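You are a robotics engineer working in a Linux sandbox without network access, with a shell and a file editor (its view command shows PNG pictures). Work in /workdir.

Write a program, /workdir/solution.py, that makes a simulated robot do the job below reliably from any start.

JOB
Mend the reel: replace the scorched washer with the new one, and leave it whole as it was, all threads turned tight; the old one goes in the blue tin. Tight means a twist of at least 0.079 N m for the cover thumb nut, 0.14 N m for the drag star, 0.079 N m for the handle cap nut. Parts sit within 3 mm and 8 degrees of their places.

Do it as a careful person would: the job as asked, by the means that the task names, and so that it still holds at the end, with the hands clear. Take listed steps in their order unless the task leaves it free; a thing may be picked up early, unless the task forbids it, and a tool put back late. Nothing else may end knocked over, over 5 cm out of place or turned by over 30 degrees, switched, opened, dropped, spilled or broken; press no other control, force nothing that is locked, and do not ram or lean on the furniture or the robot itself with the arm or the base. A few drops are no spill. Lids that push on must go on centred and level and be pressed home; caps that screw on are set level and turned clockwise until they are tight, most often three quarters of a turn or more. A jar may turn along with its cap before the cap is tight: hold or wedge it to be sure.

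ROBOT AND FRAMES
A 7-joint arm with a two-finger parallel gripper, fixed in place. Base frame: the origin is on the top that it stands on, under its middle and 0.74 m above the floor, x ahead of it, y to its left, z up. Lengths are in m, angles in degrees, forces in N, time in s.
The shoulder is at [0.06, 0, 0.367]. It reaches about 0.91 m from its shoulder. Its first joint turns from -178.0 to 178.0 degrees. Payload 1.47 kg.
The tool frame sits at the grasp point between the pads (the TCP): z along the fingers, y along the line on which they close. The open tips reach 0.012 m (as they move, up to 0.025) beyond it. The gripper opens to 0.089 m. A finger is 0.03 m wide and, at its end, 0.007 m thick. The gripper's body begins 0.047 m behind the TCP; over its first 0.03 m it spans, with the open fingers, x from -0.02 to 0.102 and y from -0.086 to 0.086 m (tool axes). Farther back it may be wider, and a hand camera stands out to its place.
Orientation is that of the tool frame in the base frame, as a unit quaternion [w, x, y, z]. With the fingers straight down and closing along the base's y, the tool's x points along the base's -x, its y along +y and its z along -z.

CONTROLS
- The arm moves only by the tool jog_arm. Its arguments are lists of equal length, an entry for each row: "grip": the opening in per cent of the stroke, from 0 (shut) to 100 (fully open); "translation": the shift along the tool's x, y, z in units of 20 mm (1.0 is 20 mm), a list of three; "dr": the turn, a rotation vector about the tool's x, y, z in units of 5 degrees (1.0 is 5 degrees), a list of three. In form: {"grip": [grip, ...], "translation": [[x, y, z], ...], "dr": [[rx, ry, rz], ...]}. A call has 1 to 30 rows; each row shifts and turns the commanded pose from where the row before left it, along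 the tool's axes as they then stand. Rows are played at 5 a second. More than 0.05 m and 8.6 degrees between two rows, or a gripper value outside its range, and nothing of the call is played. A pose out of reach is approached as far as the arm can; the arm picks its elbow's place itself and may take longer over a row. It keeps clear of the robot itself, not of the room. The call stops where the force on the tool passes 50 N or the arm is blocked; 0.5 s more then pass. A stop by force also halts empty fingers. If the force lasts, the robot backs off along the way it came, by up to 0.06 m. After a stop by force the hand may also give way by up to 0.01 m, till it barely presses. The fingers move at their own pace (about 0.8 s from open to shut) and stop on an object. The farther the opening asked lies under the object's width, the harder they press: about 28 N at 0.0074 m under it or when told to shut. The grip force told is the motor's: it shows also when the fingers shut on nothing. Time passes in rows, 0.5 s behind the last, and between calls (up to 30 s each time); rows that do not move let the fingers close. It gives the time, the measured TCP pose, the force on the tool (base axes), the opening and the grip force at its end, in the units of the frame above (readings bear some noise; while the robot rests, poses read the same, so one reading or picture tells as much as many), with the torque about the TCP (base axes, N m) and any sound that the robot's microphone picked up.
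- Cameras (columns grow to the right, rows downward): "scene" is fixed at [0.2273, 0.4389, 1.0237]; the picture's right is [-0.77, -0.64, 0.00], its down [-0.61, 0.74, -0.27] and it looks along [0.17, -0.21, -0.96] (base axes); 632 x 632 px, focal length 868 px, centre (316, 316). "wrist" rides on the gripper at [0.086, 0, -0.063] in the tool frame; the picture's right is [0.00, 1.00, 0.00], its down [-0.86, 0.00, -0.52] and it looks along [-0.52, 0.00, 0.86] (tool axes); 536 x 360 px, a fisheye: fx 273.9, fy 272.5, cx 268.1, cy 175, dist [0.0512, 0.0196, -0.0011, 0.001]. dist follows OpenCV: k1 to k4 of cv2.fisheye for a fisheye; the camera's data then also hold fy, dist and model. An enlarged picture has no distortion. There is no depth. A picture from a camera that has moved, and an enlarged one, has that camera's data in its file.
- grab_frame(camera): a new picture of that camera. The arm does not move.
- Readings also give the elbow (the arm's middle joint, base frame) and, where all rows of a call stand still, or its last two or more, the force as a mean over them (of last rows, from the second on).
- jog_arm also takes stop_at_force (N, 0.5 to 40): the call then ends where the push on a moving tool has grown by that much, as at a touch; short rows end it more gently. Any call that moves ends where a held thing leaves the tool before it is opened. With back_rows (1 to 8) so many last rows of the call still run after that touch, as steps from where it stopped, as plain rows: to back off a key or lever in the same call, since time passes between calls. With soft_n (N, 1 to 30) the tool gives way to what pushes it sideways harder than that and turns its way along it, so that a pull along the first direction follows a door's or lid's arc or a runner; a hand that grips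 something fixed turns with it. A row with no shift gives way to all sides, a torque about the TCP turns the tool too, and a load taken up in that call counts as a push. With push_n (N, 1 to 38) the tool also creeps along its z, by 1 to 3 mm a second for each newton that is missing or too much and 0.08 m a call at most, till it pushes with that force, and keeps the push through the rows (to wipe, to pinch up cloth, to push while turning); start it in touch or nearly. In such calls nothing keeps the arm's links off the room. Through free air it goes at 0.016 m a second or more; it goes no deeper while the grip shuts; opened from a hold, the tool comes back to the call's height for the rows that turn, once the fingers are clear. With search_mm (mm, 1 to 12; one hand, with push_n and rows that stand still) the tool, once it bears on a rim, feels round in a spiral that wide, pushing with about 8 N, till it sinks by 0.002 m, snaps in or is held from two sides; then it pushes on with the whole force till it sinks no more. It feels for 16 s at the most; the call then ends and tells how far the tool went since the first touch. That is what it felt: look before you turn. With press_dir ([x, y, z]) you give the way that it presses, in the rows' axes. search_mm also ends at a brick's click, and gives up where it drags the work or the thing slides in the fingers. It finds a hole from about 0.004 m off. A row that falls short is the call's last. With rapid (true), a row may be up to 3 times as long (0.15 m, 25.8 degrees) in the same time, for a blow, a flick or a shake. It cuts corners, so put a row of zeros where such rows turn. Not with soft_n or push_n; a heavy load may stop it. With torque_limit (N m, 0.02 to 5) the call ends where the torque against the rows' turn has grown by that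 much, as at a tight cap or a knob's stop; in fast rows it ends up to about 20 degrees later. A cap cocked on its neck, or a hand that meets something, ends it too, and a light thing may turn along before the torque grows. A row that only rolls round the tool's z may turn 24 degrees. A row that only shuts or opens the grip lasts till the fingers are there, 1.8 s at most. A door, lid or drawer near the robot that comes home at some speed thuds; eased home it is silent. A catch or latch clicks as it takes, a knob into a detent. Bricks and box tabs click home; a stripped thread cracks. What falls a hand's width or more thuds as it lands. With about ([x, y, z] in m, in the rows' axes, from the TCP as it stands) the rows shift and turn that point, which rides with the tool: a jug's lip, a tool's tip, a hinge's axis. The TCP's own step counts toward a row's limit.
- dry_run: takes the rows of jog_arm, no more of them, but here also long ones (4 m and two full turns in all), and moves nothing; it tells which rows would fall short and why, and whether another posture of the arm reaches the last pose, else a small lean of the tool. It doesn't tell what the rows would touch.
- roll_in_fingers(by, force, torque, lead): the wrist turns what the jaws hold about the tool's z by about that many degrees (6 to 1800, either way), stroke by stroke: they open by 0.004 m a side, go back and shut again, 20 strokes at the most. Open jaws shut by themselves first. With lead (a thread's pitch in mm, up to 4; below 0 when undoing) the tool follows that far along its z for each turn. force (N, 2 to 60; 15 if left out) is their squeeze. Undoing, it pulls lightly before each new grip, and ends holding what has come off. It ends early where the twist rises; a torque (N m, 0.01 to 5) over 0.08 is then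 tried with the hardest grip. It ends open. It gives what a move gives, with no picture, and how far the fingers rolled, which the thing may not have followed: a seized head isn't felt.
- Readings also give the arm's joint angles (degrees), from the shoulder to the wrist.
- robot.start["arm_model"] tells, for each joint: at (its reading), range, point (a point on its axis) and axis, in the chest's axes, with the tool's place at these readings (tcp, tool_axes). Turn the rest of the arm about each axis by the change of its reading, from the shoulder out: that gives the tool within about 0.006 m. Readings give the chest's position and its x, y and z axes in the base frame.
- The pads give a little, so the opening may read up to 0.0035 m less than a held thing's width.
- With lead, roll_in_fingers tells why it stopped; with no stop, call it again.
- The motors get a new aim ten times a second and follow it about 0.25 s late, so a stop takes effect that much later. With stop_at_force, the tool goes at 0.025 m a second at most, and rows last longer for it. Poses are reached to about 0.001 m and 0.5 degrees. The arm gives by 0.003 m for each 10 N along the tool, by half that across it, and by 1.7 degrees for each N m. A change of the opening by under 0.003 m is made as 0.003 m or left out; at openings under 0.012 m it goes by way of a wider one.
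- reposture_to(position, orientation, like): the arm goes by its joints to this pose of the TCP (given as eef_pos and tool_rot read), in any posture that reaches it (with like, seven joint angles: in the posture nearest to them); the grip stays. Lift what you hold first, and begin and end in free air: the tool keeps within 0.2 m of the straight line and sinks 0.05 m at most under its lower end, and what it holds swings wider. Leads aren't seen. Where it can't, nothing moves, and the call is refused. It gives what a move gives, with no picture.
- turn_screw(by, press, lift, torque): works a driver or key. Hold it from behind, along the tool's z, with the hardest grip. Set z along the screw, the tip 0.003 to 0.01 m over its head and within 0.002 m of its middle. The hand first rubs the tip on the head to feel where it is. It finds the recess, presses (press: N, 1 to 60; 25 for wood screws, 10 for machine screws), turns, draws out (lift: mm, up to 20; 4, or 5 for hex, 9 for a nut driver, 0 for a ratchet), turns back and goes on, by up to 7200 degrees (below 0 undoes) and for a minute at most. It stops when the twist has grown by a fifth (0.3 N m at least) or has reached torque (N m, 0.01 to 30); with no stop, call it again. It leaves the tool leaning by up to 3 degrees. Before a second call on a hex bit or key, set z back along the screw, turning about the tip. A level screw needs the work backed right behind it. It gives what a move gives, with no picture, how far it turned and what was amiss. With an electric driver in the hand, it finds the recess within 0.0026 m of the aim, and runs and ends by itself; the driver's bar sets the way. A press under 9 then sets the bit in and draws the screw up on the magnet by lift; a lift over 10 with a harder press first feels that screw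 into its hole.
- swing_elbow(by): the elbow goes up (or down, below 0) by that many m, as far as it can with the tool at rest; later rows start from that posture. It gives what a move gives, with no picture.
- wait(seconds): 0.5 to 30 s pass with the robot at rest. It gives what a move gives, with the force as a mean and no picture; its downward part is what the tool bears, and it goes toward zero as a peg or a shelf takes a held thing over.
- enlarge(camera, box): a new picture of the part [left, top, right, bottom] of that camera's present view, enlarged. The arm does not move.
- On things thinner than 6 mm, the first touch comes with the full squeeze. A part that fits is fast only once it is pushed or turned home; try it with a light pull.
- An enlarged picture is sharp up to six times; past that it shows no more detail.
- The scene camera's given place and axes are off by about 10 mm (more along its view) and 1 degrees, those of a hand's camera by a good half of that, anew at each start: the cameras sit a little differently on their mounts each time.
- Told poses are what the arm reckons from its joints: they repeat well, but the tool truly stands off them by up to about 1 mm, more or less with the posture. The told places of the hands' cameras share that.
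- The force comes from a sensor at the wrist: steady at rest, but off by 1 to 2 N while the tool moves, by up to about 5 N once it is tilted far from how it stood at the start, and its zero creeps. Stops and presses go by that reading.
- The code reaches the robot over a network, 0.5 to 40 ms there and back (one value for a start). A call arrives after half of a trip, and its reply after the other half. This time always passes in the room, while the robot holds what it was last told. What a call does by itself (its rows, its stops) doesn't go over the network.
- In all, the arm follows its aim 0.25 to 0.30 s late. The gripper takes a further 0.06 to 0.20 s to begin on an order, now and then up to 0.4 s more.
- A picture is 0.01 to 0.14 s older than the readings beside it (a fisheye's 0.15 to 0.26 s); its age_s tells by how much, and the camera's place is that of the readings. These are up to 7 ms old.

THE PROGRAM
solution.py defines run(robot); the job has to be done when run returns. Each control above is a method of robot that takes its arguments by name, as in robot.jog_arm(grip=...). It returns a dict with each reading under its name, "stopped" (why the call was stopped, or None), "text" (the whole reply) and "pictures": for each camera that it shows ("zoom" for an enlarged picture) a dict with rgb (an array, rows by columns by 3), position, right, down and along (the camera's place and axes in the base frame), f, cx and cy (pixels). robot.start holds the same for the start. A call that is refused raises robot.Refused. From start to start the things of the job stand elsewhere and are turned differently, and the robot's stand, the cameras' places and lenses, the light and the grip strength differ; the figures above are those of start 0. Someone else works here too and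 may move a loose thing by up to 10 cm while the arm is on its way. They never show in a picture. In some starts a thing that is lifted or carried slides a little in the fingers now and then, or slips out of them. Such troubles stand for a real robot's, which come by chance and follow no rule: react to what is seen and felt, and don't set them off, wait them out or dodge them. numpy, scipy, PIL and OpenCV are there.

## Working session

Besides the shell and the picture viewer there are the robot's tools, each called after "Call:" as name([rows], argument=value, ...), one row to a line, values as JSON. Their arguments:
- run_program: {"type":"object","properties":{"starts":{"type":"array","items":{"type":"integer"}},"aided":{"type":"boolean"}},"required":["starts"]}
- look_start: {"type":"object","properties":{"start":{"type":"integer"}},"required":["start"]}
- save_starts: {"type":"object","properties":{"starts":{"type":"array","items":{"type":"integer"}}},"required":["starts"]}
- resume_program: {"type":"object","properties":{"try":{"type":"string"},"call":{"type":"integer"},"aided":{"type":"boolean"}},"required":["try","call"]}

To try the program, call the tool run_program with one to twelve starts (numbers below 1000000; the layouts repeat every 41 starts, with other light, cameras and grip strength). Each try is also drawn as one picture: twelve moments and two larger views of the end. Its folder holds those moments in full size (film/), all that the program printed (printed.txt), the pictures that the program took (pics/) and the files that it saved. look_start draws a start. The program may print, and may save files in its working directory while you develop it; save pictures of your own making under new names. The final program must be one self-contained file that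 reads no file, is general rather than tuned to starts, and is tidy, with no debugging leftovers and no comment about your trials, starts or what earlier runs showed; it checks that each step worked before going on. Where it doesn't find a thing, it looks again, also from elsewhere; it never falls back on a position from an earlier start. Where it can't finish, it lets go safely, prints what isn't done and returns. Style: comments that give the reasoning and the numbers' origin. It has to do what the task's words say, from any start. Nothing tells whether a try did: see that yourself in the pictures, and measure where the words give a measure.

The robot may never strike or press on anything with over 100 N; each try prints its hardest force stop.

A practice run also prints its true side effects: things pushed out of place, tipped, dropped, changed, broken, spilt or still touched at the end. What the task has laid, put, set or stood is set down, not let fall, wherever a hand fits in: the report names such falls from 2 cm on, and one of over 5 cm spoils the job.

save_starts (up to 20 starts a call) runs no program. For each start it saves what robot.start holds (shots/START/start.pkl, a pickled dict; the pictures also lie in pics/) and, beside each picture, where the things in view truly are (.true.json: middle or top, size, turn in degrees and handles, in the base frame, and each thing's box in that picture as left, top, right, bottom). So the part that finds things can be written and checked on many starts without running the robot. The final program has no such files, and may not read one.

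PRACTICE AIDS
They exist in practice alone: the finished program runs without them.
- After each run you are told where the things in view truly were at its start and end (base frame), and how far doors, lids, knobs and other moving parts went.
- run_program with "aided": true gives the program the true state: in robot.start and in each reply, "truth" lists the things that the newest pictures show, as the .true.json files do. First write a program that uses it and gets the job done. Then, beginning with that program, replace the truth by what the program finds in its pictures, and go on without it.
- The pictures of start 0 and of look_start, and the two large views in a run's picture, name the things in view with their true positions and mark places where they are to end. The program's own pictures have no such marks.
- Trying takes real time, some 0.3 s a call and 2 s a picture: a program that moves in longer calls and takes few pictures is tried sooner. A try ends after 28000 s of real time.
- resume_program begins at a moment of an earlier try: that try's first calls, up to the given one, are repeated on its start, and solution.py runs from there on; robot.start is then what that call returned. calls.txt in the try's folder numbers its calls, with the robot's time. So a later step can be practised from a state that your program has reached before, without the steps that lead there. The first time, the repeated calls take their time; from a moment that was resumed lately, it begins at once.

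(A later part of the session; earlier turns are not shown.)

```bash
cd /workdir; cat dev/parts/00_head* dev/parts/10_arm* dev/parts/20_see*
```

```text
"""Mends the reel: takes it apart down to the drag washer, swaps that, and builds it up again."""

import re
import time
from collections import namedtuple
from functools import lru_cache
from itertools import product

import cv2
import numpy as np
from scipy.fft import fft2, ifft2, next_fast_len
from scipy.optimize import least_squares
from scipy.spatial import ConvexHull
from scipy.spatial.transform import Rotation


# ----------------------------------------------------------------------------------------------
# Moving the arm
# ----------------------------------------------------------------------------------------------

def about_z(deg):
    c, s = np.cos(np.radians(deg)), np.sin(np.radians(deg))
    return np.array([[c, -s, 0], [s, c, 0], [0, 0, 1.0]])


def fingers_down(yaw, pitch=0.0, roll=0.0):
    """Tool axes with the fingers down and the tool's x, the camera's side, at yaw; pitch lowers that side."""
    return Rotation.from_euler("ZYX", [yaw, pitch, roll + 180], degrees=True).as_matrix()


# With the fingers straight down the arm reaches from NEAR to FAR, measured from its first joint.
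# Any nearer, the elbow is folded to its stop and the wrist meets the shoulder.
PIVOT, NEAR, FAR = np.array([0.06, 0]), 0.275, 0.69


def radius_of(pos):
    return np.linalg.norm(np.asarray(pos)[..., :2] - PIVOT, axis=-1)


def bearing_of(pos):
    return np.degrees(np.arctan2(pos[1] - PIVOT[1], pos[0] - PIVOT[0]))


def yaw_of(rot):
    return np.degrees(np.arctan2(rot[1, 0], rot[0, 0]))


def wrap(deg, period=360):
    return (deg + period / 2) % period - period / 2


def tip_reach(width):
    """How far the finger tips stand beyond the TCP: they swing on arcs as the jaws close."""
    return float(np.interp(width, [0, .018, .036, .0527, .0887], [.0245, .0256, .025, .0228, .0125]))


Row = namedtuple("Row", "shift turn opening pos rot yaw")


class Arm:
    """jog_arm takes steps only, so this keeps book of the commanded pose and steers it to goals."""

    STROKE = 0.0888      # opening at grip 100
    GRAIN = 0.005        # rows are played to this many units (0.1 mm, 0.025 degrees)

    def __init__(self, robot):
        self.robot = robot
        self.now = robot.start
        self.pos, self.rot = self.measured()
        self.yaw = yaw_of(self.rot)      # counted on past 180 degrees, as the wrist has end stops
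        self.opening = self.now["width"]
        self.near, self.tilt = NEAR, (0, 0)

    def axes(self, pos, yaw, tilt=None):
        """Close to the robot the hand leans, so that the wrist, 0.25 m behind the TCP, stays out."""
        tilt = self.tilt if tilt is None else tilt
        x, y = (pos[:2] - PIVOT) / radius_of(pos)
        lean = 0.0 if any(tilt) else max(0.0, self.near - radius_of(pos)) / 0.25
        return Rotation.from_rotvec([-y * lean, x * lean, 0]).as_matrix() @ fingers_down(yaw, *tilt)

    def measured(self):
        w, x, y, z = self.now["tool_rot"]
        return np.array(self.now["eef_pos"], float), Rotation.from_quat([x, y, z, w]).as_matrix()

    @property
    def width(self):
        return self.now["width"]

    @property
    def force(self):
        return np.array(self.now["ft_force"], float)

    @property
    def twist(self):
        return self.now["wrist_torque"][2]

    @property
    def crooked(self):
        """Near a joint's stop the arm helps out by rolling its links, and afterwards it stays that way."""
        return max(abs(self.now["joint angles"][joint]) for joint in (2, 4)) > 40

    def call(self, name, **args):
        reply = getattr(self.robot, name)(**args)
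        if "eef_pos" in reply:
            self.now = reply
        return reply

    def _rows(self, goals, step):
        """Rows through the goals (position, yaw, opening), and the pose that each row leaves.

        Each row is rounded as the robot will play it and the next makes up for that, so that
        many small rows don't drift."""
        pos, rot, yaw, rows = self.pos, self.rot, self.yaw, []
        for goal, goal_yaw, opening in goals:
            way, angle = np.linalg.norm(goal - pos), abs(goal_yaw - yaw)
            tilt = np.degrees(np.arccos(min(1.0, rot[:, 2] @ self.axes(goal, goal_yaw)[:, 2])))
            # A row that only rolls may turn 24 degrees, any other 8.6: here 6 in yaw and 6 in tilt.
            rolls = np.hypot(*rot[:2, 2]) < 4e-4 and tilt < 0.05 and way < 0.0018 * np.ceil(angle / 23.5)
            count = int(np.ceil(max(1, way / step - 1e-6, angle / (23.5 if rolls else 6), tilt / 5)))
            for aim, yaw in zip(np.linspace(pos, goal, count + 1)[1:], np.linspace(yaw, goal_yaw, count + 1)[1:]):
                shift = rot.T @ (aim - pos) / 0.02
                turn = np.degrees(Rotation.from_matrix(rot.T @ self.axes(aim, yaw)).as_rotvec()) / 5
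                turn = turn * [0, 0, 1] if rolls else turn / max(1, np.linalg.norm(turn) / 1.7)
                shift, turn = (np.round(v / self.GRAIN) * self.GRAIN for v in (shift, turn))
                pos = pos + rot @ shift * 0.02
                rot = rot @ Rotation.from_rotvec(np.radians(turn * 5)).as_matrix()
                rows.append(Row(shift, turn, opening, pos, rot, yaw))
        return rows

    def follow(self, goals, step=0.03, **options):
        """Plays the rows; returns why the robot stopped short, or None."""
        rows = self._rows(goals, step)
        for first in range(0, len(rows), 30):
            part = rows[first:first + 30]
            reply = self.call("jog_arm", grip=[min(100.0, 100 * row.opening / self.STROKE) for row in part],
                              translation=[row.shift.tolist() for row in part],
                              dr=[row.turn.tolist() for row in part], **options)
            if reply["stopped"]:
                self._after_stop(part, reply["stopped"])
                return reply["stopped"]
            self.opening, self.pos, self.rot, self.yaw = part[-1][2:]
            if np.linalg.norm(self.measured()[0] - self.pos) > 0.008:
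                self._after_stop(part, "")
                return "the pose is out of reach"
        return None

    def _after_stop(self, rows, why):
        """After a stop that was asked for the command stays on its line, else it is the true pose."""
        pos, rot = self.measured()
        number = re.search(r"row (\d+)", why)
        index = min(int(number.group(1)), len(rows)) - 1 if number else len(rows) - 1
        row, start = rows[index], rows[index - 1].pos if index else self.pos
        self.opening, self.yaw = row.opening, row.yaw + wrap(yaw_of(rot) - row.yaw)
        if "row's line" not in why:
            self.pos, self.rot = pos, rot
            return
        line = row.pos - start
        self.pos = start + line * ((pos - start) @ line) / (line @ line) if line @ line > 1e-7 else start
        if np.abs(row.turn).max() < 0.02:
            self.yaw = row.yaw
        self.rot = about_z(self.yaw - row.yaw) @ row.rot

    def move(self, pos=None, yaw=None, opening=None, dz=0.0, step=0.03, **options):
        pos = (self.pos if pos is None else np.array(pos, float)) + [0, 0, dz]
        goal = (pos, self.yaw if yaw is None else yaw, self.opening if opening is None else opening)
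        return self.follow([goal], step, **options)

    def reaches(self, pos, yaw, tilt=(0, 0)):
        """Asks whether the hand can go over that pose, tilt there and come down, with 5 mm to spare."""
        # The wrist rolls 175 degrees either way from the arm's bearing; tilting uses up some of that.
        if abs(yaw - bearing_of(pos)) > 145:
            return False
        at, rot, shifts, turns = self.pos, self.rot, [], []
        over = np.r_[pos[:2], pos[2] + 0.12]
        for aim, axes in (((at + over) / 2, fingers_down((self.yaw + yaw) / 2)), (over, self.axes(over, yaw, (0, 0))),
                          (over, self.axes(over, yaw, tilt)), (pos - [0, 0, 0.005], self.axes(pos, yaw, tilt))):
            shifts.append((rot.T @ (aim - at) / 0.02).tolist())
            turns.append((np.degrees(Rotation.from_matrix(rot.T @ axes).as_rotvec()) / 5).tolist())
            at, rot = aim, axes
        return not self.robot.dry_run(grip=[60] * 4, translation=shifts, dr=turns).get("would fall short")

    def reposture(self, pos, yaw):
        """Goes by the joints, into the plain posture: elbow up, wrist in the middle of its range."""
        x, y, z, w = Rotation.from_matrix(fingers_down(yaw)).as_quat()
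        reply = self.call("reposture_to", position=[float(v) for v in pos], orientation=[w, x, y, z],
                          like=[float(yaw), 0, 0, 110, 0, 70, 0])
        self.pos, self.rot = self.measured() if reply["stopped"] else (np.array(pos, float), fingers_down(yaw))
        self.yaw, self.tilt = yaw + wrap(yaw_of(self.rot) - yaw), (0, 0)
        return reply["stopped"]
# ----------------------------------------------------------------------------------------------
# Seeing: known shapes are matched to the edges in a picture
# ----------------------------------------------------------------------------------------------

class View:
    """A picture and its camera. mount is the camera's error: shift and turn in its own axes."""

    def __init__(self, picture, mount=np.zeros(6)):
        self.picture = picture
        self.told = np.array([picture["right"], picture["down"], picture["along"]], float)
        self.focal = np.array([picture["f"], picture.get("fy", picture["f"])], float)
        self.centre = np.array([picture["cx"], picture["cy"]], float) - 0.5
        self.bend = picture["dist"] if picture.get("model") == "fisheye" else None
        rgb = np.asarray(picture["rgb"], np.float32)
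        self.size = np.array(rgb.shape[1::-1])
        # The logarithm makes an edge count the same in light and shade; the 25 keeps grain down.
        self.image = cv2.GaussianBlur(np.log(rgb + 25), (0, 0), 0.8)
        self.open = np.ones(rgb.shape[:2], np.uint8)
        self.remount(mount)

    def remount(self, mount):
        self.eye = np.array(self.picture["position"], float) + self.told.T @ mount[:3]
        self.axes = Rotation.from_rotvec(mount[3:]).as_matrix().T @ self.told

    def pixels(self, points):
        local = (points - self.eye) @ self.axes.T
        side, depth = local[..., :2], local[..., 2:]
        if self.bend is None:
            flat = side / np.maximum(depth, 1e-6)
        else:
            off = np.maximum(np.linalg.norm(side, axis=-1, keepdims=True), 1e-9)
            angle = np.arctan2(off, depth)
            flat = side / off * angle * np.polyval([*self.bend[::-1], 1], angle ** 2)
        return flat * self.focal + self.centre

    def shows(self, points, margin=3):
        pixels = self.pixels(points)
        column, row = np.moveaxis(np.clip(pixels, 0, self.size - 1).astype(int), -1, 0)
        return ((pixels > margin) & (pixels < self.size - 1 - margin)).all(-1) & (self.open[row, column] > 0)

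    def ignore(self, blocks):
        """Leaves out what these known things cover, and 2 mm more, lest they be taken for something else."""
        for corners in blocks:
            if ((corners - self.eye) @ self.axes[2]).min() > 0.01:
                hull = cv2.convexHull(np.clip(self.pixels(corners), -3000, 3000).astype(np.int32))
                cv2.fillConvexPoly(self.open, hull, 0)
                cv2.polylines(self.open, [hull], True, 0, 1 + int(0.004 / self.grain(corners[0])))

    def grain(self, point):
        """The size of a pixel at that place."""
        return np.linalg.norm(point - self.eye) / self.focal[0]

    def sample(self, points, blur=0.0):
        image = cv2.GaussianBlur(self.image, (0, 0), blur) if blur > 0.5 else self.image
        pixels = np.clip(self.pixels(points), -9, 9999).astype(np.float32)
        return cv2.remap(image, pixels[..., 0], pixels[..., 1], cv2.INTER_LINEAR,
                         borderMode=cv2.BORDER_REPLICATE)


def disc(radius, x=0.0, y=0.0):
    angle = np.linspace(0, 2 * np.pi, 96, endpoint=False)
    return np.c_[x + radius * np.cos(angle), y + radius * np.sin(angle)]


class Shape:
    """Edges to look for, and convex blocks that may hide them; given in mm.

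    A line on a curved surface has a normal, and is an edge only where the sight grazes it."""

    def __init__(self):
        self.points, self.tangents, self.normals = (np.zeros((0, 3)) for _ in range(3))
        self.blocks = []

    def add(self, points, tangents, normals):
        self.points, self.tangents = np.r_[self.points, points], np.r_[self.tangents, tangents]
        self.normals = np.r_[self.normals, normals]
        return self

    def edge(self, outline, z, count=48, closed=True):
        line = np.array([*outline, outline[0]] if closed else outline, float) / 1000
        way = np.r_[0, np.cumsum(np.linalg.norm(np.diff(line, axis=0), axis=1))]
        marks = (np.arange(count) + 0.5) * way[-1] / count
        here, ahead = (np.c_[np.interp(m, way, line[:, 0]), np.interp(m, way, line[:, 1]),
                             np.full(count, z / 1000)] for m in (marks, marks + 1e-6))
        return self.add(here, unit(ahead - here), 0 * here)

    def block(self, outline, low, high):
        corners = np.array(outline, float)[::4 if len(outline) > 50 else 1] / 1000
        self.blocks.append(np.r_[np.c_[corners, np.full(len(corners), low / 1000)],
                                 np.c_[corners, np.full(len(corners), high / 1000)]])
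        return self

    def turned(self, profile, spacing, x=0.0, smooth=False):
        """A convex turned body, from the radius and height of each corner of its profile."""
        out = np.c_[disc(1)[::3], np.zeros(32)]
        corners = [(out * radius + [x, 0, z]) / 1000 for radius, z in profile]
        for radius, z in profile[-1:] if smooth else profile:
            self.edge(disc(radius, x), z, int(2 * np.pi * radius / spacing))
        for low, high in zip(corners, corners[1:]):
            count, along = int(1000 * np.linalg.norm(high[0] - low[0]) / spacing), unit(high - low)
            for share in (np.arange(count) + 0.5) / max(count, 1):
                self.add(low + share * (high - low), along, np.cross(along, np.cross(out, [0, 0, 1])))
        self.blocks.append(np.concatenate(corners))
        return self

    def __add__(self, other):
        both = Shape().add(self.points, self.tangents, self.normals).add(other.points, other.tangents, other.normals)
        both.blocks = self.blocks + other.blocks
        return both

    def at(self, pose):
        """The shape put at pose: x, y, z in m, then yaw and perhaps pitch and roll in degrees."""
        rot = attitude(pose)
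        put = Shape().add(self.points @ rot.T + pose[:3], self.tangents @ rot.T, self.normals @ rot.T)
        put.blocks = [corners @ rot.T + pose[:3] for corners in self.blocks]
        return put

    def seen(self, view, others=()):
        return view.shows(self.points) & self.faces(view.eye, others)

    def faces(self, eye, others=()):
        """Which edge points have no block between them and the eye."""
        sight = eye - self.points
        # A turned body has a line every 11 degrees, so one is always within 0.1 of grazing.
        free = np.abs((self.normals * unit(sight)).sum(1)) < 0.1
        for corners in [*self.blocks, *others]:
            faces = planes(corners.tobytes())
            # Blocks count as 0.2 mm smaller all round, so that they don't hide their own edges.
            outside = self.points @ faces[:, :3].T + faces[:, 3] + 0.0002
            nearing = sight @ faces[:, :3].T
            crossing = -outside / np.where(np.abs(nearing) < 1e-12, 1e-12, nearing)
            enters = np.where(nearing < 0, crossing, 0).max(1)
            leaves = np.where(nearing >= 0, crossing, 1).min(1)
            free &= enters >= leaves
        return free


@lru_cache(maxsize=1000)
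def planes(corners):
    """The faces of a block, as outward normal and offset. Its corners come as bytes, to be cached."""
    return np.unique(ConvexHull(np.frombuffer(corners).reshape(-1, 3)).equations.round(7), axis=0)


def depth_in(corners, points):
    faces = planes(corners.tobytes())
    return -(points @ faces[:, :3].T + faces[:, 3]).max(1)


def attitude(pose):
    return Rotation.from_euler("ZYX", np.r_[pose[3:], 0, 0][:3], degrees=True).as_matrix()


def tilt_of(pose):
    return np.degrees(np.arccos(np.clip(attitude(pose)[2, 2], -1, 1)))


def unit(vectors):
    return vectors / np.linalg.norm(vectors, axis=-1, keepdims=True)


def edge_directions(view, middle, z, half, cell):
    """The picture laid flat at height z, as edge strength (0 to 1) times exp(2i * direction)."""
    steps = np.arange(-half, half + 1) * cell
    ground = np.stack([*np.meshgrid(middle[0] + steps, middle[1] + steps), np.full((len(steps),) * 2, z)], -1)
    flat = view.sample(ground, blur=0.5 * cell / view.grain(np.r_[middle[:2], z]))
    flat = cv2.GaussianBlur(flat, (0, 0), 0.7)
    dx, dy = cv2.Sobel(flat, cv2.CV_32F, 1, 0) / 8, cv2.Sobel(flat, cv2.CV_32F, 0, 1) / 8
    xx, yy, xy = (dx * dx).sum(2), (dy * dy).sum(2), (dx * dy).sum(2)
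    # A step of about 8 % in brightness counts as half an edge; wood grain stays well below that.
    return (xx - yy + 2j * xy) / (xx + yy + 0.04 ** 2) * view.shows(ground)


def search(view, shape, pose, reach, cell, turns=(0,), others=(), keep=1):
    """Tries the shape all over the square of that reach round pose, at each of the turns.

    Returns the best places as (score, pose); 1 would be a strong edge along every line. The
    picture is laid flat at each of the shape's heights, so perspective doesn't blur the match."""
    shifts = int(np.ceil(reach / cell))
    half = shifts + int(np.linalg.norm(shape.points[:, :2], axis=1).max() / cell) + 2
    size = next_fast_len(2 * half + 1)
    heights = np.unique(shape.points[:, 2].round(4))
    spectra = [fft2(edge_directions(view, pose, pose[2] + z, half, cell), (size, size)) for z in heights]
    window = np.arange(half - shifts, half + shifts + 1)
    best = np.full((len(window),) * 2, -1.0)
    best_turn = np.zeros_like(best)
    for turn in turns:
        put = shape.at(pose + [0, 0, 0, turn])
        seen = put.seen(view, others) | ~view.shows(put.points)
        cells = np.round((put.points[:, :2] - pose[:2]) / cell).astype(int) % size
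        normals = -(put.tangents[:, 0] + 1j * put.tangents[:, 1]) ** 2
        total = np.zeros((size, size), np.complex64)
        for z, spectrum in zip(heights, spectra):
            chosen = seen & (shape.points[:, 2].round(4) == z)
            stencil = np.zeros((size, size), np.complex64)
            np.add.at(stencil, (cells[chosen, 1], cells[chosen, 0]), normals[chosen])
            total += spectrum * np.conj(fft2(stencil))
        score = ifft2(total).real[np.ix_(window, window)] / max(seen.sum(), 1)
        best_turn[score > best] = turn
        best = np.maximum(best, score)
    found, apart = [], max(3, (half - shifts) // 2)
    for _ in range(keep):
        row, column = np.unravel_index(np.argmax(best), best.shape)
        shift = [(column - shifts) * cell, (row - shifts) * cell, 0, best_turn[row, column]]
        found.append((float(best[row, column]), pose + shift))
        best[max(0, row - apart):row + apart + 1, max(0, column - apart):column + apart + 1] = -1
    return found


def search_lies(view, shape, poses, middle, reach, cell):
    """Like search, for a shape that may lie any way: tries each of the poses, which are near middle.

    Returns each one's best score, and the place on middle's level where it has that. The shape is
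    cast onto that level along the lines of sight, which holds for some 50 mm round."""
    def cast(points):
        return (view.eye + (points - view.eye) * (middle[2] - view.eye[2]) / (points[:, 2:] - view.eye[2]) - middle)[:, :2]

    puts = [shape.at(pose) for pose in poses]
    shifts, size = int(np.ceil(reach / cell)), int(max(np.abs(cast(put.points)).max() for put in puts) / cell) + 1
    edges = edge_directions(view, middle, middle[2], shifts + size, cell)
    edges, scores, places = np.dstack([edges.real, edges.imag]).astype(np.float32), [], []
    for pose, put in zip(poses, puts):
        seen = shape.faces((view.eye - pose[:3]) @ attitude(pose))
        here = cast(put.points[seen])
        x, y = unit(cast(put.points[seen] + 1e-4 * put.tangents[seen]) - here).T
        column, row = np.round(here / cell).astype(int).T + size
        stencil = np.zeros((2 * size + 1, 2 * size + 1, 2), np.float32)
        np.add.at(stencil, (row, column), np.c_[y * y - x * x, -2 * x * y])
        _, score, _, place = cv2.minMaxLoc(cv2.matchTemplate(edges, stencil, cv2.TM_CCORR) / seen.sum())
        scores.append(score)
        places.append(middle + np.r_[(np.array(place) - shifts) * cell, 0])
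    return np.array(scores), np.array(places)


def meeting(eyes, points):
    """Where the lines of sight through these points come nearest to each other."""
    across = [np.eye(3) - np.outer(way, way) for way in unit(points - eyes)]
    return np.linalg.solve(sum(across), sum(plane @ eye for plane, eye in zip(across, eyes)))


def trace(view, put, width, others=()):
    """Looks across each visible edge point, width to either side, for the sharpest step.

    Returns the points' numbers, the way across, where the step lies, and how clear it is (0 to 1)."""
    index = np.flatnonzero(put.seen(view, others))
    points = put.points[index]
    across = unit(np.cross(points - view.eye, put.tangents[index]))
    if not len(index):
        return index, across, points, np.zeros(0)
    spacing = 0.5 * view.grain(points.mean(0))
    count = int(np.ceil(width / spacing)) + 2
    offsets = np.arange(-count, count + 1) * spacing
    colours = view.sample(points[:, None] + offsets[None, :, None] * across[:, None])
    slope = np.linalg.norm(colours[:, 2:] - colours[:, :-2], axis=2)
    peaks = (slope[:, 1:-1] >= slope[:, :-2]) & (slope[:, 1:-1] >= slope[:, 2:])
    # Of several steps, a near one is preferred unless the far one is much stronger.
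    rank = peaks * np.sqrt(slope[:, 1:-1]) * np.exp(-0.7 * (offsets[2:-2] / width) ** 2)
    rows, top = np.arange(len(index)), np.argmax(rank, 1) + 1
    before, peak, after = (slope[rows, top + k] for k in (-1, 0, 1))
    fine = np.clip(0.5 * (before - after) / np.minimum(before - 2 * peak + after, -1e-9), -1, 1)
    found = points + (offsets[top + 1] + fine * spacing)[:, None] * across
    return index, across, found, peaks.any(1) * peak ** 2 / (peak ** 2 + 0.03 ** 2)


def refine(views, shape, pose, free=(0, 1, 3), width=0.001, others=()):
    """Pulls the shape onto the edges. Returns its pose and the share of its lines that fit."""
    pose, free = np.array(pose, float), list(free)
    finest = max(0.00025, 1.2 * views[0].grain(shape.at(pose).points.mean(0)))
    for span in (width, width, 0.6 * width, finest, finest):
        span, put = max(span, finest), shape.at(pose)
        traces = [trace(view, put, span, others) for view in views]
        index, across, found, clear = (np.concatenate(part) for part in zip(*traces))
        if len(index) < 8:
            return pose, 0.0
        miss = ((found - put.points[index]) * across).sum(1)
        lever = put.points[index] - pose[:3]
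        axes = np.c_[[0, 0, 1], about_z(pose[3])[:, 1], attitude(pose)[:, 0]]
        effect = np.c_[across, np.radians(np.cross(lever, across) @ axes)][:, free]
        change = np.zeros(len(free))
        for _ in range(6):
            weight = clear / (1 + ((miss - effect @ change) / (0.35 * span)) ** 2) ** 2
            # The small extra term leaves alone what the edges don't tell, such as a round part's turn.
            change = np.linalg.solve(effect.T * weight @ effect + 1e-8 * np.eye(len(free)), effect.T * weight @ miss)
        pose[free] += change
    return pose, float(np.mean(clear * (np.abs(miss - effect @ change) < 0.7 * finest)))
```

```bash
cd /workdir; cat dev/parts/30_shapes* dev/parts/40_job*
```

```text
# ----------------------------------------------------------------------------------------------
# The things, in mm, each from the middle of its foot
# ----------------------------------------------------------------------------------------------

def box(x0, x1, half):
    return [(x0, -half), (x1, -half), (x1, half), (x0, half)]


def nut_shape():
    """Thumb nuts and cap nut alike: a knurled drum under a flat, smooth top."""
    return (Shape().edge(disc(6.05), 12.8).edge(disc(8.35), 10.5, 24)
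            .block(disc(8.2), 1, 10.5).block(disc(6.05), 10.5, 12.8))


def star_shape(heights=(9.3,)):
    arm = np.array([(9.5, -4.7), (25.8, -3.3), (27.3, -2.3), (27.9, 0), (27.3, 2.3), (25.8, 3.3), (9.5, 4.7)])
    star = Shape().edge(disc(4.9), 10, 24)
    for turn in range(0, 360, 60):
        outline = arm @ about_z(turn)[:2, :2].T
        star.block(outline, 3, 9.3)
        for z in heights:
            star.edge(outline, z, 24, closed=False)
    return star


def handle_shape():
    """From its square hole: the counterweight lies at x = -27, the knob at x = 58."""
    handle = Shape().edge(disc(7, -27), 22.1, 32).edge(disc(8.5, -27), 20.3, 32).edge(box(-3.05, 3.05, 3.05), 6, 16)
    for side in (-1, 1):
        handle.edge([(-18, 8 * side), (44, 7.4 * side)], 6, 40, closed=False)
    return handle.block(disc(8.5, -27), 6, 21).block(disc(11.5, 58), 10, 42).block(box(-30, 62, 7.4), 0, 6)


def cover_shape():
    cover = Shape().edge(disc(53.85), 20, 144).edge(disc(10.1), 37.1, 24).edge(disc(11.4), 35.3, 24)
    return cover.block(disc(53.85), 0, 20).block(disc(11.3), 22, 36)


def cover_holes():
    return Shape().edge(disc(8, 27), 22, 32).edge(disc(3.45, -22, -36), 22, 20).edge(disc(3.45, -22, 36), 22, 20)


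def tin_shape():
    corner = disc(8)[:25] + [42, 32]
    rim = np.concatenate([corner, (corner * [-1, 1])[::-1], -corner, (corner * [1, -1])[::-1]])
    return Shape().edge(rim, 22, 120)


def crank_shape():
    """The handle as it is seen from any side."""
    crank = Shape().turned([(8.35, 7), (8.35, 19.6), (6.6, 22.1)], 1.2, -27, smooth=True)
    crank.turned([(8.6, 11.5), (11.2, 25), (11.2, 31), (8.6, 41.3)], 1.2, 58, smooth=True)
    for side, z in product((-1, 1), (0, 6.3)):
        crank.edge([(-30, 7.8 * side), (60, 7.1 * side)], z, 50, closed=False)
    return crank.block([(-35, -7.8), (65, -7.05), (65, 7.05), (-35, 7.8)], 0, 6.3)


NUT, STAR, HANDLE, COVER, TIN = nut_shape(), star_shape(), handle_shape(), cover_shape(), tin_shape()
SLEEVE = Shape().edge(disc(5.08), 24, 32).edge(disc(6.16), 24, 32).edge(disc(7.05), 23.1, 32).block(disc(7), 0, 23)
WASHER = Shape().edge(disc(17.95), 5.6, 72).edge(disc(17.95), 0.4, 72).edge(disc(4.95), 6, 16).block(disc(17.95), 0, 5.6)
OPEN_FRAME = Shape().edge(disc(49.15), 84.2, 96).edge(disc(53.6), 84, 96).edge(disc(20, 27), 93.5).block(disc(21, 27), 84, 93.5)
TIP = Shape().edge(disc(1.52), 0, 24).edge(disc(2.5), -1.4, 16)     # of the shaft or a stud, from its top

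# A place where the jaws can take a part: its middle, the width there, and the hand's yaws in the part's axes.
Grip = namedtuple("Grip", "middle span yaws")


class Body:
    """A part in the round, for when it has fallen.

    rests: the tilts at which it lies on a flat top; leans: those to try for when it is propped up.
    rights: the tilt from which it falls back upright. ends: 2 if either end may be up.
    period: after how many degrees about its own axis it looks the same, 0 if it is round."""

    def __init__(self, shape, grips, rests, leans, rights, ends=1, period=0):
        self.shape, self.grips, self.rests, self.rights, self.ends = shape, grips, rests, rights, ends
        self.corners, self.period = np.concatenate(shape.blocks), period
        self.middle = (self.corners.min(0) + self.corners.max(0)) / 2
        self.radius = np.linalg.norm(self.corners - self.middle, axis=1).max()
        turns = []
        for tilt in (*rests, *leans):
            if period == 360:
                turns += [(way, tilt, 0) for way in range(0, 360, 5)]
            else:
                ways = range(0, 360, 45 if period else 15) if tilt % 180 else (0,)
                turns += [(way, tilt, spin) for way in ways for spin in range(0, period or 1, 6)]
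        # Each lie is a pose from a spot on the ground under the part's middle.
        self.lies = np.array([[*-turn.apply(self.middle)[:2], -turn.apply(self.corners)[:, 2].min(),
                               *turn.as_euler("ZYX", degrees=True)]
                              for turn in Rotation.from_euler("ZXZ", turns, degrees=True)])

    def middle_at(self, pose):
        return pose[:3] + attitude(pose) @ self.middle

    def likeliest(self, scores):
        """The numbers of the best lies: for each tilt up to three, with axes over 25 degrees apart."""
        axes = []
        for index in np.argsort(-scores):
            axis = attitude(self.lies[index])[:, 2]
            alike = [other for other in axes if abs(other[2] - axis[2]) < 0.01]
            if len(alike) < 3 and all(other @ axis < 0.9 for other in alike):
                axes.append(axis)
                yield index


ALL_ROUND = range(0, 360, 15)
# A nut may stay on the cone under its top, at 129 degrees; the handle rests on knob and weight, at 82.
NUT_BODY = Body(Shape().turned([(7.2, 0), (8.1, 0.8), (8.2, 3.6), (8.35, 10.3), (6.05, 12.8)], 1).edge(disc(3.6), 0, 32),
                [Grip((0, 0, 6.5), 15.6, ALL_ROUND)], (0, 90, 180), (45, 108, 129), rights=35)
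SLEEVE_BODY = Body(Shape().turned([(6.16, 0), (7.05, 0.9), (7.05, 23.1), (6.16, 24)], 1).edge(disc(5.08), 0, 32)
                   .edge(disc(5.08), 24, 32), [Grip((0, 0, 12), 13.5, ALL_ROUND)], (0, 90), (35, 62), rights=6, ends=2)
WASHER_BODY = Body(Shape().turned([(17.95, 0.4), (17.95, 5.6)], 1.5).edge(disc(4.95), 0, 20).edge(disc(4.95), 6, 20),
                   [Grip((0, 0, 3), 35.8, ALL_ROUND)], (0,), (20, 40, 62, 88), rights=50, ends=2)
STAR_BODY = Body(star_shape((3.3, 9.3)).turned([(9.3, 0), (9.9, 0.8)], 1.5).block(disc(9.6), 0.8, 9.7).edge(disc(4.7), 0, 24),
                 [Grip((0, 0, 6.4), 55.8, range(30, 360, 60))], (0, 180), (24, 156, 75, 105), rights=77, period=60)
HANDLE_BODY = Body(crank_shape(), [Grip((12, 0, 3), 15, (0, 180)), Grip((58, 0, 27), 22.4, ALL_ROUND)],
                   (0, 82, -82), (), rights=8, period=360)
COVER_BODY = Body(Shape().turned([(53.85, 0), (53.85, 20), (52, 21.8)], 3).turned([(11.3, 22), (11.4, 35.3), (10.1, 37.1)], 2),
                  [Grip((0, 0, 31), 22, ALL_ROUND)], (0,), (12, 27, 43, 58, 72), rights=20)


def mm(x, y, z, turn=0.0):
    return np.array([x / 1000, y / 1000, z / 1000, turn])


def within(frame, pose):
    """A pose given in a frame, in the axes that the frame itself is given in."""
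    return np.r_[frame[:3] + about_z(frame[3]) @ pose[:3], frame[3] + pose[3]]


def relative(frame, pose):
    return np.r_[about_z(-frame[3]) @ (pose[:3] - frame[:3]), wrap(pose[3] - frame[3])]


def whole_reel_outline():
    """The few large features by which the whole reel is told from afar."""
    reel = Shape().edge(disc(53.85), 104, 64).edge(disc(8), 158, 12).edge(disc(8, 27), 158, 12).edge(disc(11, 85), 178, 16)
    for side in (-1, 1):
        reel.edge(disc(7, -22, 36 * side), 118, 12).edge([(36, 7.8 * side), (72, 7.4 * side)], 144, 14, closed=False)
    return reel


# The reel's frame: under the middle of its cover, at z = 0, with x towards the handle's knob.
# The board's frame is the same, as it was before the reel was touched.
BOARD = 0.018                                 # height of the board's top
BOARD_X, BOARD_Y = (-0.38, 0.38), (-0.19, 0.11)
PEG = 0.030                                   # height at which the new washer lies on its peg
TIN_FLOOR = 0.004
SHAFT, STUDS = mm(27, 0, 153), (mm(-22, -36, 115.1), mm(-22, 36, 115.1))     # their tips
PITCH = 0.001        # of all three threads
THREAD = 0.006       # how far a nut rises till it is off

BARE_REEL = (Shape().block(disc(55), 18, 86).block(box(-28, 28, 5) + np.array([0, 55]), 18, 70).block(disc(21, 27), 86, 94)
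             .block(disc(4.5, 27), 94, 153).block(disc(3, -22, -36), 86, 116).block(disc(3, -22, 36), 86, 116))
CLEATS = sum((Shape().block(box(55, 66, 23), 18, 35).at(mm(0, 0, 0, turn)) for turn in range(0, 360, 90)), Shape())
PLANK = Shape().block(list(product(BOARD_X, BOARD_Y)) * np.array(1000), 0, 1000 * BOARD)
# The leaflet leans back behind the board, 265 mm up over 193 mm; it is taken in steps, from its foot.
LEAFLET = Shape()
for back in range(0, 193, 8):
    LEAFLET.block(box(-400, 400, 4) + np.array([0, back + 4]), 0, 1.37 * (back + 8))


def on_board(spots, margin):
    x, y = spots[..., 0], spots[..., 1]
    return np.minimum(np.minimum(x - BOARD_X[0], BOARD_X[1] - x), np.minimum(y - BOARD_Y[0], BOARD_Y[1] - y)) > margin


class Thing:
    """shape: what is seen of it from above. bulk: a shape whose blocks enclose it.

    period: after how many degrees it looks the same, 0 if it is round.
    pose: where it was last seen, unless it is on the reel or in the hand."""

    def __init__(self, name, shape, bulk, period=0):
        self.name, self.shape, self.bulk, self.period = name, shape, bulk, period
        self.pose = None


class Part(Thing):
    """seat: its foot on the reel. post: the tip that it goes on over. span: its width in the grip.
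    wide: the opening at which the fingers pass round it. tips: how far over its foot they take it.
    tight: the twist to turn it to, if it has a thread."""

    def __init__(self, name, shape, body, seat, post, span, wide, tips, period=0, tight=0.0):
        super().__init__(name, shape, body.shape, period)
        self.body, self.seat, self.post, self.tight = body, seat, post, tight
        self.span, self.wide, self.tips = span / 1000, wide / 1000, tips / 1000
        self.rise = 0.0          # how far over its seat it sits, while it is on its post
        self.astray = False      # set until it is known to stand upright on the board again

    @property
    def on_post(self):
        return self.seat + [0, 0, self.rise, 0]


# ----------------------------------------------------------------------------------------------
# Keeping clear
# ----------------------------------------------------------------------------------------------

def skin(blocks):
    """Points all over the blocks' faces."""
    points = list(blocks)
    for corners in blocks:
        spacing = max(0.0035, np.ptp(corners, axis=0).max() / 14)
        lines = [np.linspace(low, high, int((high - low) / spacing) + 2) for low, high in zip(corners.min(0), corners.max(0))]
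        grid = np.stack(np.meshgrid(*lines), -1).reshape(-1, 3)
        depth = depth_in(corners, grid)
        points.append(grid[(depth > -1e-6) & (depth < spacing / 2)])
    return np.concatenate(points)


@lru_cache(maxsize=100)
def hand_blocks(narrow, wide):
    """The hand, fingers down, from its TCP: first what the fingers sweep between two openings."""
    hand, inner, outer, tip = Shape(), 500 * narrow, 500 * wide, -1000 * tip_reach(narrow)
    for thick, low, high in ((8, tip, tip + 7), (13, tip + 7, 15), (30, 15, 47)):
        for side in (-1, 1):
            hand.block([(x, side * y) for x in (-15, 15) for y in (inner, outer + thick)], low, high)
    # The body with the camera, the wrist, and the last joint but one, 76 mm off to any side.
    return (hand.block(box(-20, 102, 86), 47, 77).block(box(-50, 105, 86), 77, 110)
            .block(disc(50), 110, 205).block(disc(120), 205, 290).blocks)


@lru_cache(maxsize=100)
def hand_skin(narrow, wide):
    return skin(hand_blocks(narrow, wide))


class Terrain:
    """The heights of the blocks, each widened by margin, on a 1 mm grid round the robot."""

    SIZE = 2600

    def __init__(self, blocks, margin):
        self.tops = np.zeros((self.SIZE, self.SIZE), np.float32)
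        for corners in sorted(blocks, key=lambda corners: corners[:, 2].max()):
            outline = 1000 * (corners[:, None, :2] + disc(margin)[::8]).reshape(-1, 2) + self.SIZE // 2
            cv2.fillConvexPoly(self.tops, cv2.convexHull(outline.round().astype(np.int32)), float(corners[:, 2].max()))

    def lowest(self, spots, cloud):
        """For each spot, the lowest TCP height at which these points, given from the TCP, are clear."""
        at, off = ((1000 * points[:, :2]).round().astype(np.int32) @ np.int32([1, self.SIZE]) for points in (spots, cloud))
        cells = (at + self.SIZE // 2 * (1 + self.SIZE))[:, None] + off
        return (self.tops.take(cells, mode="clip") - cloud[:, 2].astype(np.float32)).max(1)
# ----------------------------------------------------------------------------------------------
# The job
# ----------------------------------------------------------------------------------------------

SURVEY = 0.38        # TCP height for looking round, well over the leaflet (0.265)
PITCHES = (-70, 56)  # beyond these the wrist or the camera would be well below the finger tips
LOOSE = 0.062        # no loose thing reaches higher; the tallest is the handle, 42 mm on the board


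class Trouble(Exception):
    """A step did not work."""


class Hopeless(Exception):
    """A step is not worth another try."""


class Job:
    def __init__(self, robot):
        self.robot, self.arm = robot, Arm(robot)
        self.lens = robot.start["pictures"]["wrist"]
        pos, rot = self.arm.measured()
        self.lens_at = rot.T @ (np.array(self.lens["position"]) - pos)
        self.lens_axes = View(self.lens).told @ rot
        self.mount = np.zeros(6)
        self.reel = self.board = None
        self.held = self.hold = None     # the part in the fingers, and its pose from the TCP
        self.blocked = []                # blocks on places that turned out not to be free
        self.in_vain = []                # the hand's attitudes at which a fallen part was not got hold of
        self.leaflet = 0.13              # how far to the reel's left the leaflet's foot is, at least

        # The twists are 1.7 times those asked for, as the wrist's reading wavers by 0.03 N m.
        self.cap = Part("handle cap nut", NUT, NUT_BODY, mm(27, 0, 144), SHAFT, 15.6, 22, 3, tight=0.135)
        self.handle = Part("handle", HANDLE, HANDLE_BODY, mm(27, 0, 138), SHAFT, 15, 23, 1, period=360)
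        self.star = Part("drag star", STAR, STAR_BODY, mm(27, 0, 124), SHAFT, 50, 64, 3, period=60, tight=0.24)
        self.sleeve = Part("sleeve", SLEEVE, SLEEVE_BODY, mm(27, 0, 100), SHAFT, 13.5, 22, 11)
        self.nuts = [Part("cover thumb nut", NUT, NUT_BODY, stud - mm(0, 0, 9.1), stud, 15.6, 24, 2.5, tight=0.135)
                     for stud in STUDS]
        self.cover = Part("cover", COVER + cover_holes(), COVER_BODY, mm(0, 0, 84), SHAFT, 22, 30, 25, period=360)
        self.old = Part("scorched washer", WASHER, WASHER_BODY, mm(27, 0, 94), SHAFT, 35.8, 42, 1)
        self.new = Part("new washer", WASHER, WASHER_BODY, mm(27, 0, 94), SHAFT, 35.8, 44, 1)
        self.tin = Thing("tin", TIN, Shape().block(box(-51, 51, 41), 0, 22), period=180)
        self.peg = Thing("peg", Shape(), Shape().block(disc(12), 0, 12).block(disc(5), 12, 30))
        self.stack = [self.cover, *self.nuts, self.sleeve, self.star, self.handle, self.cap]
        self.mounted = [self.old, *self.stack]
        self.things = [self.tin, self.peg, self.new, self.old, *self.stack]

    @property
    def facing(self):
        """The hand's usual yaw: the camera away from the knob, the fingers across the handle."""
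        return self.reel[3] + 180

    # -- getting about -------------------------------------------------------------------------

    def must(self, stopped):
        """Makes sure that a move was played to its end and that what was held still is."""
        part = self.held
        if part and ("left the tool" in (stopped or "") or self.arm.width < (0.003 if part.astray else part.span - 0.005)):
            part.pose = within(np.r_[self.arm.measured()[0], self.arm.yaw], self.hold)
            part.astray, self.held = True, None
            if part in self.mounted:
                self.mounted.remove(part)
            dropped(self, part)
            # The jaws may have closed on the post instead, and would lift the reel by it.
            self.arm.move(opening=part.wide)
            raise Trouble(f"the {part.name} slipped out of the fingers")
        if stopped:
            raise Trouble(f"the arm was stopped: {stopped}")

    def feel(self, goals, **options):
        """A move that may end at a touch or a twist; True if it did."""
        stopped = self.arm.follow(goals, **options)
        touched = bool(stopped) and "asked" in stopped
        self.must(None if touched else stopped)
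        return touched

    def feel_to(self, z, force, step=0.001):
        return self.feel([(np.r_[self.arm.pos[:2], z], self.arm.yaw, self.arm.opening)], step=step, stop_at_force=force)

    def reel_blocks(self):
        shapes = [CLEATS.at(self.board), BARE_REEL.at(self.reel)]
        shapes += [Shape().block(disc(28), 0, 10).at(within(self.reel, part.on_post)) if part is self.star
                   else part.bulk.at(within(self.reel, part.on_post)) for part in self.mounted if part is not self.held]
        return [corners for shape in shapes for corners in shape.blocks]

    def loose_blocks(self, without):
        return [corners for thing in self.things if thing.pose is not None and thing is not without
                for corners in thing.bulk.at(thing.pose).blocks]

    def obstacles(self, without=None):
        return self.reel_blocks() + self.loose_blocks(without)

    def finger_blocks(self):
        pos, rot = self.arm.measured()
        return [corners * [1, -1, -1] @ rot.T + pos for corners in hand_blocks(self.arm.width, self.arm.width)[:4]]

    def terrain(self, margin, without=None, more=()):
        leaflet = LEAFLET.at(within(self.board, np.array([0, self.leaflet, 0, 0])))
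        return Terrain([*self.obstacles(without), *PLANK.at(self.board).blocks, *leaflet.blocks, *more], margin)

    def clear_height(self, spots, turns, opening):
        """The TCP height at which the hand and its load are clear at all these spots.

        turns are the hand's yaw, pitch and roll there, opening is what the fingers go to on the way."""
        blocks = hand_blocks(*sorted([self.arm.width, self.arm.width if self.held else opening]))
        cloud = skin(blocks + (self.held.bulk.at(self.hold).blocks if self.held else []))
        terrain, heights = self.terrain(0.012), []
        for spot, turn in zip(spots, turns):
            turned = cloud @ attitude(np.r_[spot, turn]).T
            heights += [terrain.lowest(spot[None], turned)[0], LOOSE - turned[:, 2].min()]
        # A part may slide down in the fingers by about 5 mm.
        return max(heights) + (0.007 if self.held else 0.004)

    def tilt_to(self, tilt):
        """Tilts the hand where it is, having risen as far as that needs."""
        arm = self.arm
        turns = np.linspace([arm.yaw, *arm.tilt], [arm.yaw, *tilt], 12)
        above = np.r_[arm.pos[:2], max(arm.pos[2], self.clear_height([arm.pos] * 12, turns, arm.opening))]
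        self.must(arm.move(above, step=0.015))
        arm.tilt = tuple(tilt)
        self.must(arm.move(above))

    def travel(self, pos, yaw, opening=None):
        """Up, across and down; no higher than needed, so that a part that slips doesn't fall far."""
        arm, pos = self.arm, np.array(pos[:3])
        opening = arm.opening if opening is None else opening
        needed = self.clear_height(np.linspace(arm.pos, pos, 60), np.linspace(arm.yaw, yaw, 60), opening)
        goals = []
        # The arm lags by a quarter of a second: two more rows at each corner keep it from being cut.
        if arm.pos[2] < needed - 0.001:
            goals += [(np.r_[arm.pos[:2], max(needed, pos[2]) if self.held else needed], arm.yaw, arm.opening)] * 3
        if pos[2] < needed - 0.001:
            goals += [(np.r_[pos[:2], needed], yaw, opening)] * 3
        self.must(arm.follow(goals + [(pos, yaw, opening)], step=0.03))

    def rise(self, height):
        """Straight up. If the arm is folded too tightly for that, the hand leans further out."""
        arm = self.arm
        for arm.near in (NEAR, NEAR + 0.04, NEAR + 0.08):
            if arm.pos[2] > height - 0.002 or not arm.move(np.r_[arm.pos[:2], height], step=0.015):
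                break
        arm.near = NEAR

    def hover(self, spot):
        """Brings the camera high over a spot, and the arm into its plain posture."""
        # Going by the joints, the hand may sink by 0.05 m.
        self.rise(0.3)
        if self.arm.pos[2] < 0.24:
            raise Trouble("the hand can't rise")
        yaw = bearing_of(spot)
        pos = np.r_[PIVOT, SURVEY] + about_z(yaw)[:, 0] * np.clip(radius_of(spot), 0.3, 0.55)
        self.must(self.arm.reposture(pos, yaw))

    # -- looking ---------------------------------------------------------------------------------

    def settle(self):
        """The wrist camera's pictures are a quarter of a second old, so the arm has to be at rest."""
        time.sleep(0.5)

    def frame(self):
        self.settle()
        return View(self.arm.call("grab_frame", camera="wrist")["pictures"]["wrist"], self.mount)

    def zoom(self, point, radius):
        """An enlarged wrist picture of what lies within radius of the point."""
        self.settle()
        pos, rot = self.arm.measured()
        right, down, along = self.lens_axes @ rot.T
        whole = View({**self.lens, "position": pos + rot @ self.lens_at, "right": right, "down": down,
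                      "along": along}, self.mount)
        # Enlarging by more than six shows nothing new: 45 px to either side of 536.
        half = int(np.clip(radius / whole.grain(point[:3]), 45, whole.size[1] // 2 - 1))
        x, y = np.clip(whole.pixels(point[:3]), half, whole.size - half).astype(int).tolist()
        reply = self.arm.call("enlarge", camera="wrist", box=[x - half, y - half, x + half, y + half])
        return View(reply["pictures"]["zoom"], self.mount)

    def look(self, point, radius, height, slant=None, turn=0):
        """Takes the camera to that height over the point, or higher if the hand needs the room.

        It looks at that slant from the plumb line, or as nearly plumb as its field allows."""
        if self.arm.crooked:
            self.hover(self.reel)
        yaw = self.facing + turn
        rot = fingers_down(yaw)
        for height in np.arange(height, 0.45, 0.01):
            # The picture ends about 5 degrees beyond the plumb line.
            angle = slant or max(np.degrees(np.arctan(radius / height)) - 3, 7)
            eye = point[:3] + [0, 0, height] + rot[:, 0] * height * np.tan(np.radians(angle))
            pos = eye - rot @ (self.lens_at + self.lens_axes.T @ self.mount[:3])
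            pos[:2] = PIVOT + (pos[:2] - PIVOT) * np.clip(radius_of(pos), NEAR, FAR - 0.04) / radius_of(pos)
            if pos[2] >= self.clear_height(pos[None], [yaw], self.arm.width):
                break
        self.travel(pos, yaw)
        return self.zoom(point, radius)

    # -- finding the reel ------------------------------------------------------------------------

    @staticmethod
    def reel_guesses(view):
        """Dark discs as large as the cover, each with its best fit of the whole reel, best first."""
        rim, outline, guesses = Shape().edge(disc(53.85), 104, 96), whole_reel_outline(), []
        # The camera may be 12 mm nearer or farther than told, which changes the sizes seen.
        for z in (-0.012, 0, 0.012):
            for _, pose in search(view, rim, np.r_[PIVOT, z, 0], 0.7, 0.003, keep=6):
                inner, middle, outer = (np.exp(view.sample(Shape().edge(disc(r), 104).at(pose).points[None])).mean(2) - 25
                                        for r in (35, 45, 70))
                if np.median([inner, middle]) < 0.75 * np.percentile(outer, 70):
                    guesses += search(view, outline, pose, 0.006, 0.002, range(0, 360, 8))
        return sorted(guesses, key=lambda guess: -guess[0])

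    def find_reel(self):
        """Tries the likeliest places from above, then all round, till a close fit bears one out."""
        pictures = self.robot.start["pictures"].values()
        guesses = sorted((g for picture in pictures for g in self.reel_guesses(View(picture))), key=lambda g: -g[0])
        spots = []
        for score, pose in guesses:
            if score > 0.4 and all(np.linalg.norm(pose[:2] - spot) > 0.15 for spot in spots):
                spots.append(pose[:2])
        spots += [PIVOT + 0.5 * about_z(yaw)[:2, 0] for yaw in (-90, -45, 0, 45, 90)]
        for spot in spots:
            self.hover(spot)
            for score, pose in self.reel_guesses(self.frame())[:1]:
                note(f"guess {score:.2f} {pose}")
                yaw = self.arm.yaw - 180 + wrap(pose[3] + 180 - self.arm.yaw)
                if score > 0.45 and self.calibrate(np.r_[pose[:2], 0, yaw]):
                    return
        raise Trouble("the reel was not found")

    def calibrate(self, guess):
        """Finds the reel and the wrist camera's mounting error together, from several sides."""
        self.reel, self.board, self.mount = guess, guess, np.zeros(6)
        shape, views, poses = self.reel_shape(), [], []
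        for turn, slant in ((0, 18), (0, 38), (-45, 22), (80, 34), (140, 18)):
            view = self.look(within(guess, mm(10, 0, 110)), 0.088, 0.21, slant, turn)
            # Each view by itself first: it sees the reel displaced by the camera's own error.
            around = poses[0] if poses else guess
            tries = [(around + [0, 0, z, 0], range(-12, 13, 3)) for z in np.arange(-0.02, 0.021, 0.005)] \
                if not poses else [(around, (-2, 0, 2))]
            _, pose = max((search(view, shape, p, 0.04, 0.001, turns)[0] for p, turns in tries), key=lambda r: r[0])
            pose, fit = refine([view], shape, pose, (0, 1, 2, 3), 0.002)
            note(f"calib view {_:.2f} {fit:.2f} {relative(guess, pose) * [1e3, 1e3, 1e3, 1]}")
            if fit < 0.3:
                return False
            views.append(view)
            poses.append(pose)

        def misses(unknown, seen):
            put, out = shape.at(np.r_[unknown[6:8], 0, unknown[8]]), []
            for view, (index, across, pixels, clear) in zip(views, seen):
                view.remount(unknown[:6])
                out.append(((view.pixels(put.points[index]) - pixels) * across).sum(1) * clear)
            return np.concatenate(out)

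        unknown = np.r_[self.mount, poses[0][:2], poses[0][3]]
        for width in (0.0006, 0.0005, 0.0004):
            seen = []
            for view, pose in zip(views, poses):
                index, across, found, clear = trace(view, shape.at(pose), width)
                pixels = view.pixels(found)
                seen.append((index, unit(view.pixels(found + across * 1e-4) - pixels), pixels, clear))
            for loss in ("linear", "soft_l1"):
                unknown = least_squares(misses, unknown, args=(seen,), loss=loss, f_scale=0.5,
                                        x_scale=[0.001] * 8 + [0.1]).x
            error = np.median(np.abs(misses(unknown, seen)))
            poses = [np.r_[unknown[6:8], 0, unknown[8]]] * len(views)
        note(f"mount {unknown[:3] * 1e3} {np.degrees(unknown[3:6])} reel {poses[0]} error {error:.2f}")
        if error > 0.8:
            return False
        self.mount, self.reel, self.board = unknown[:6], poses[0], poses[0]
        return True
```

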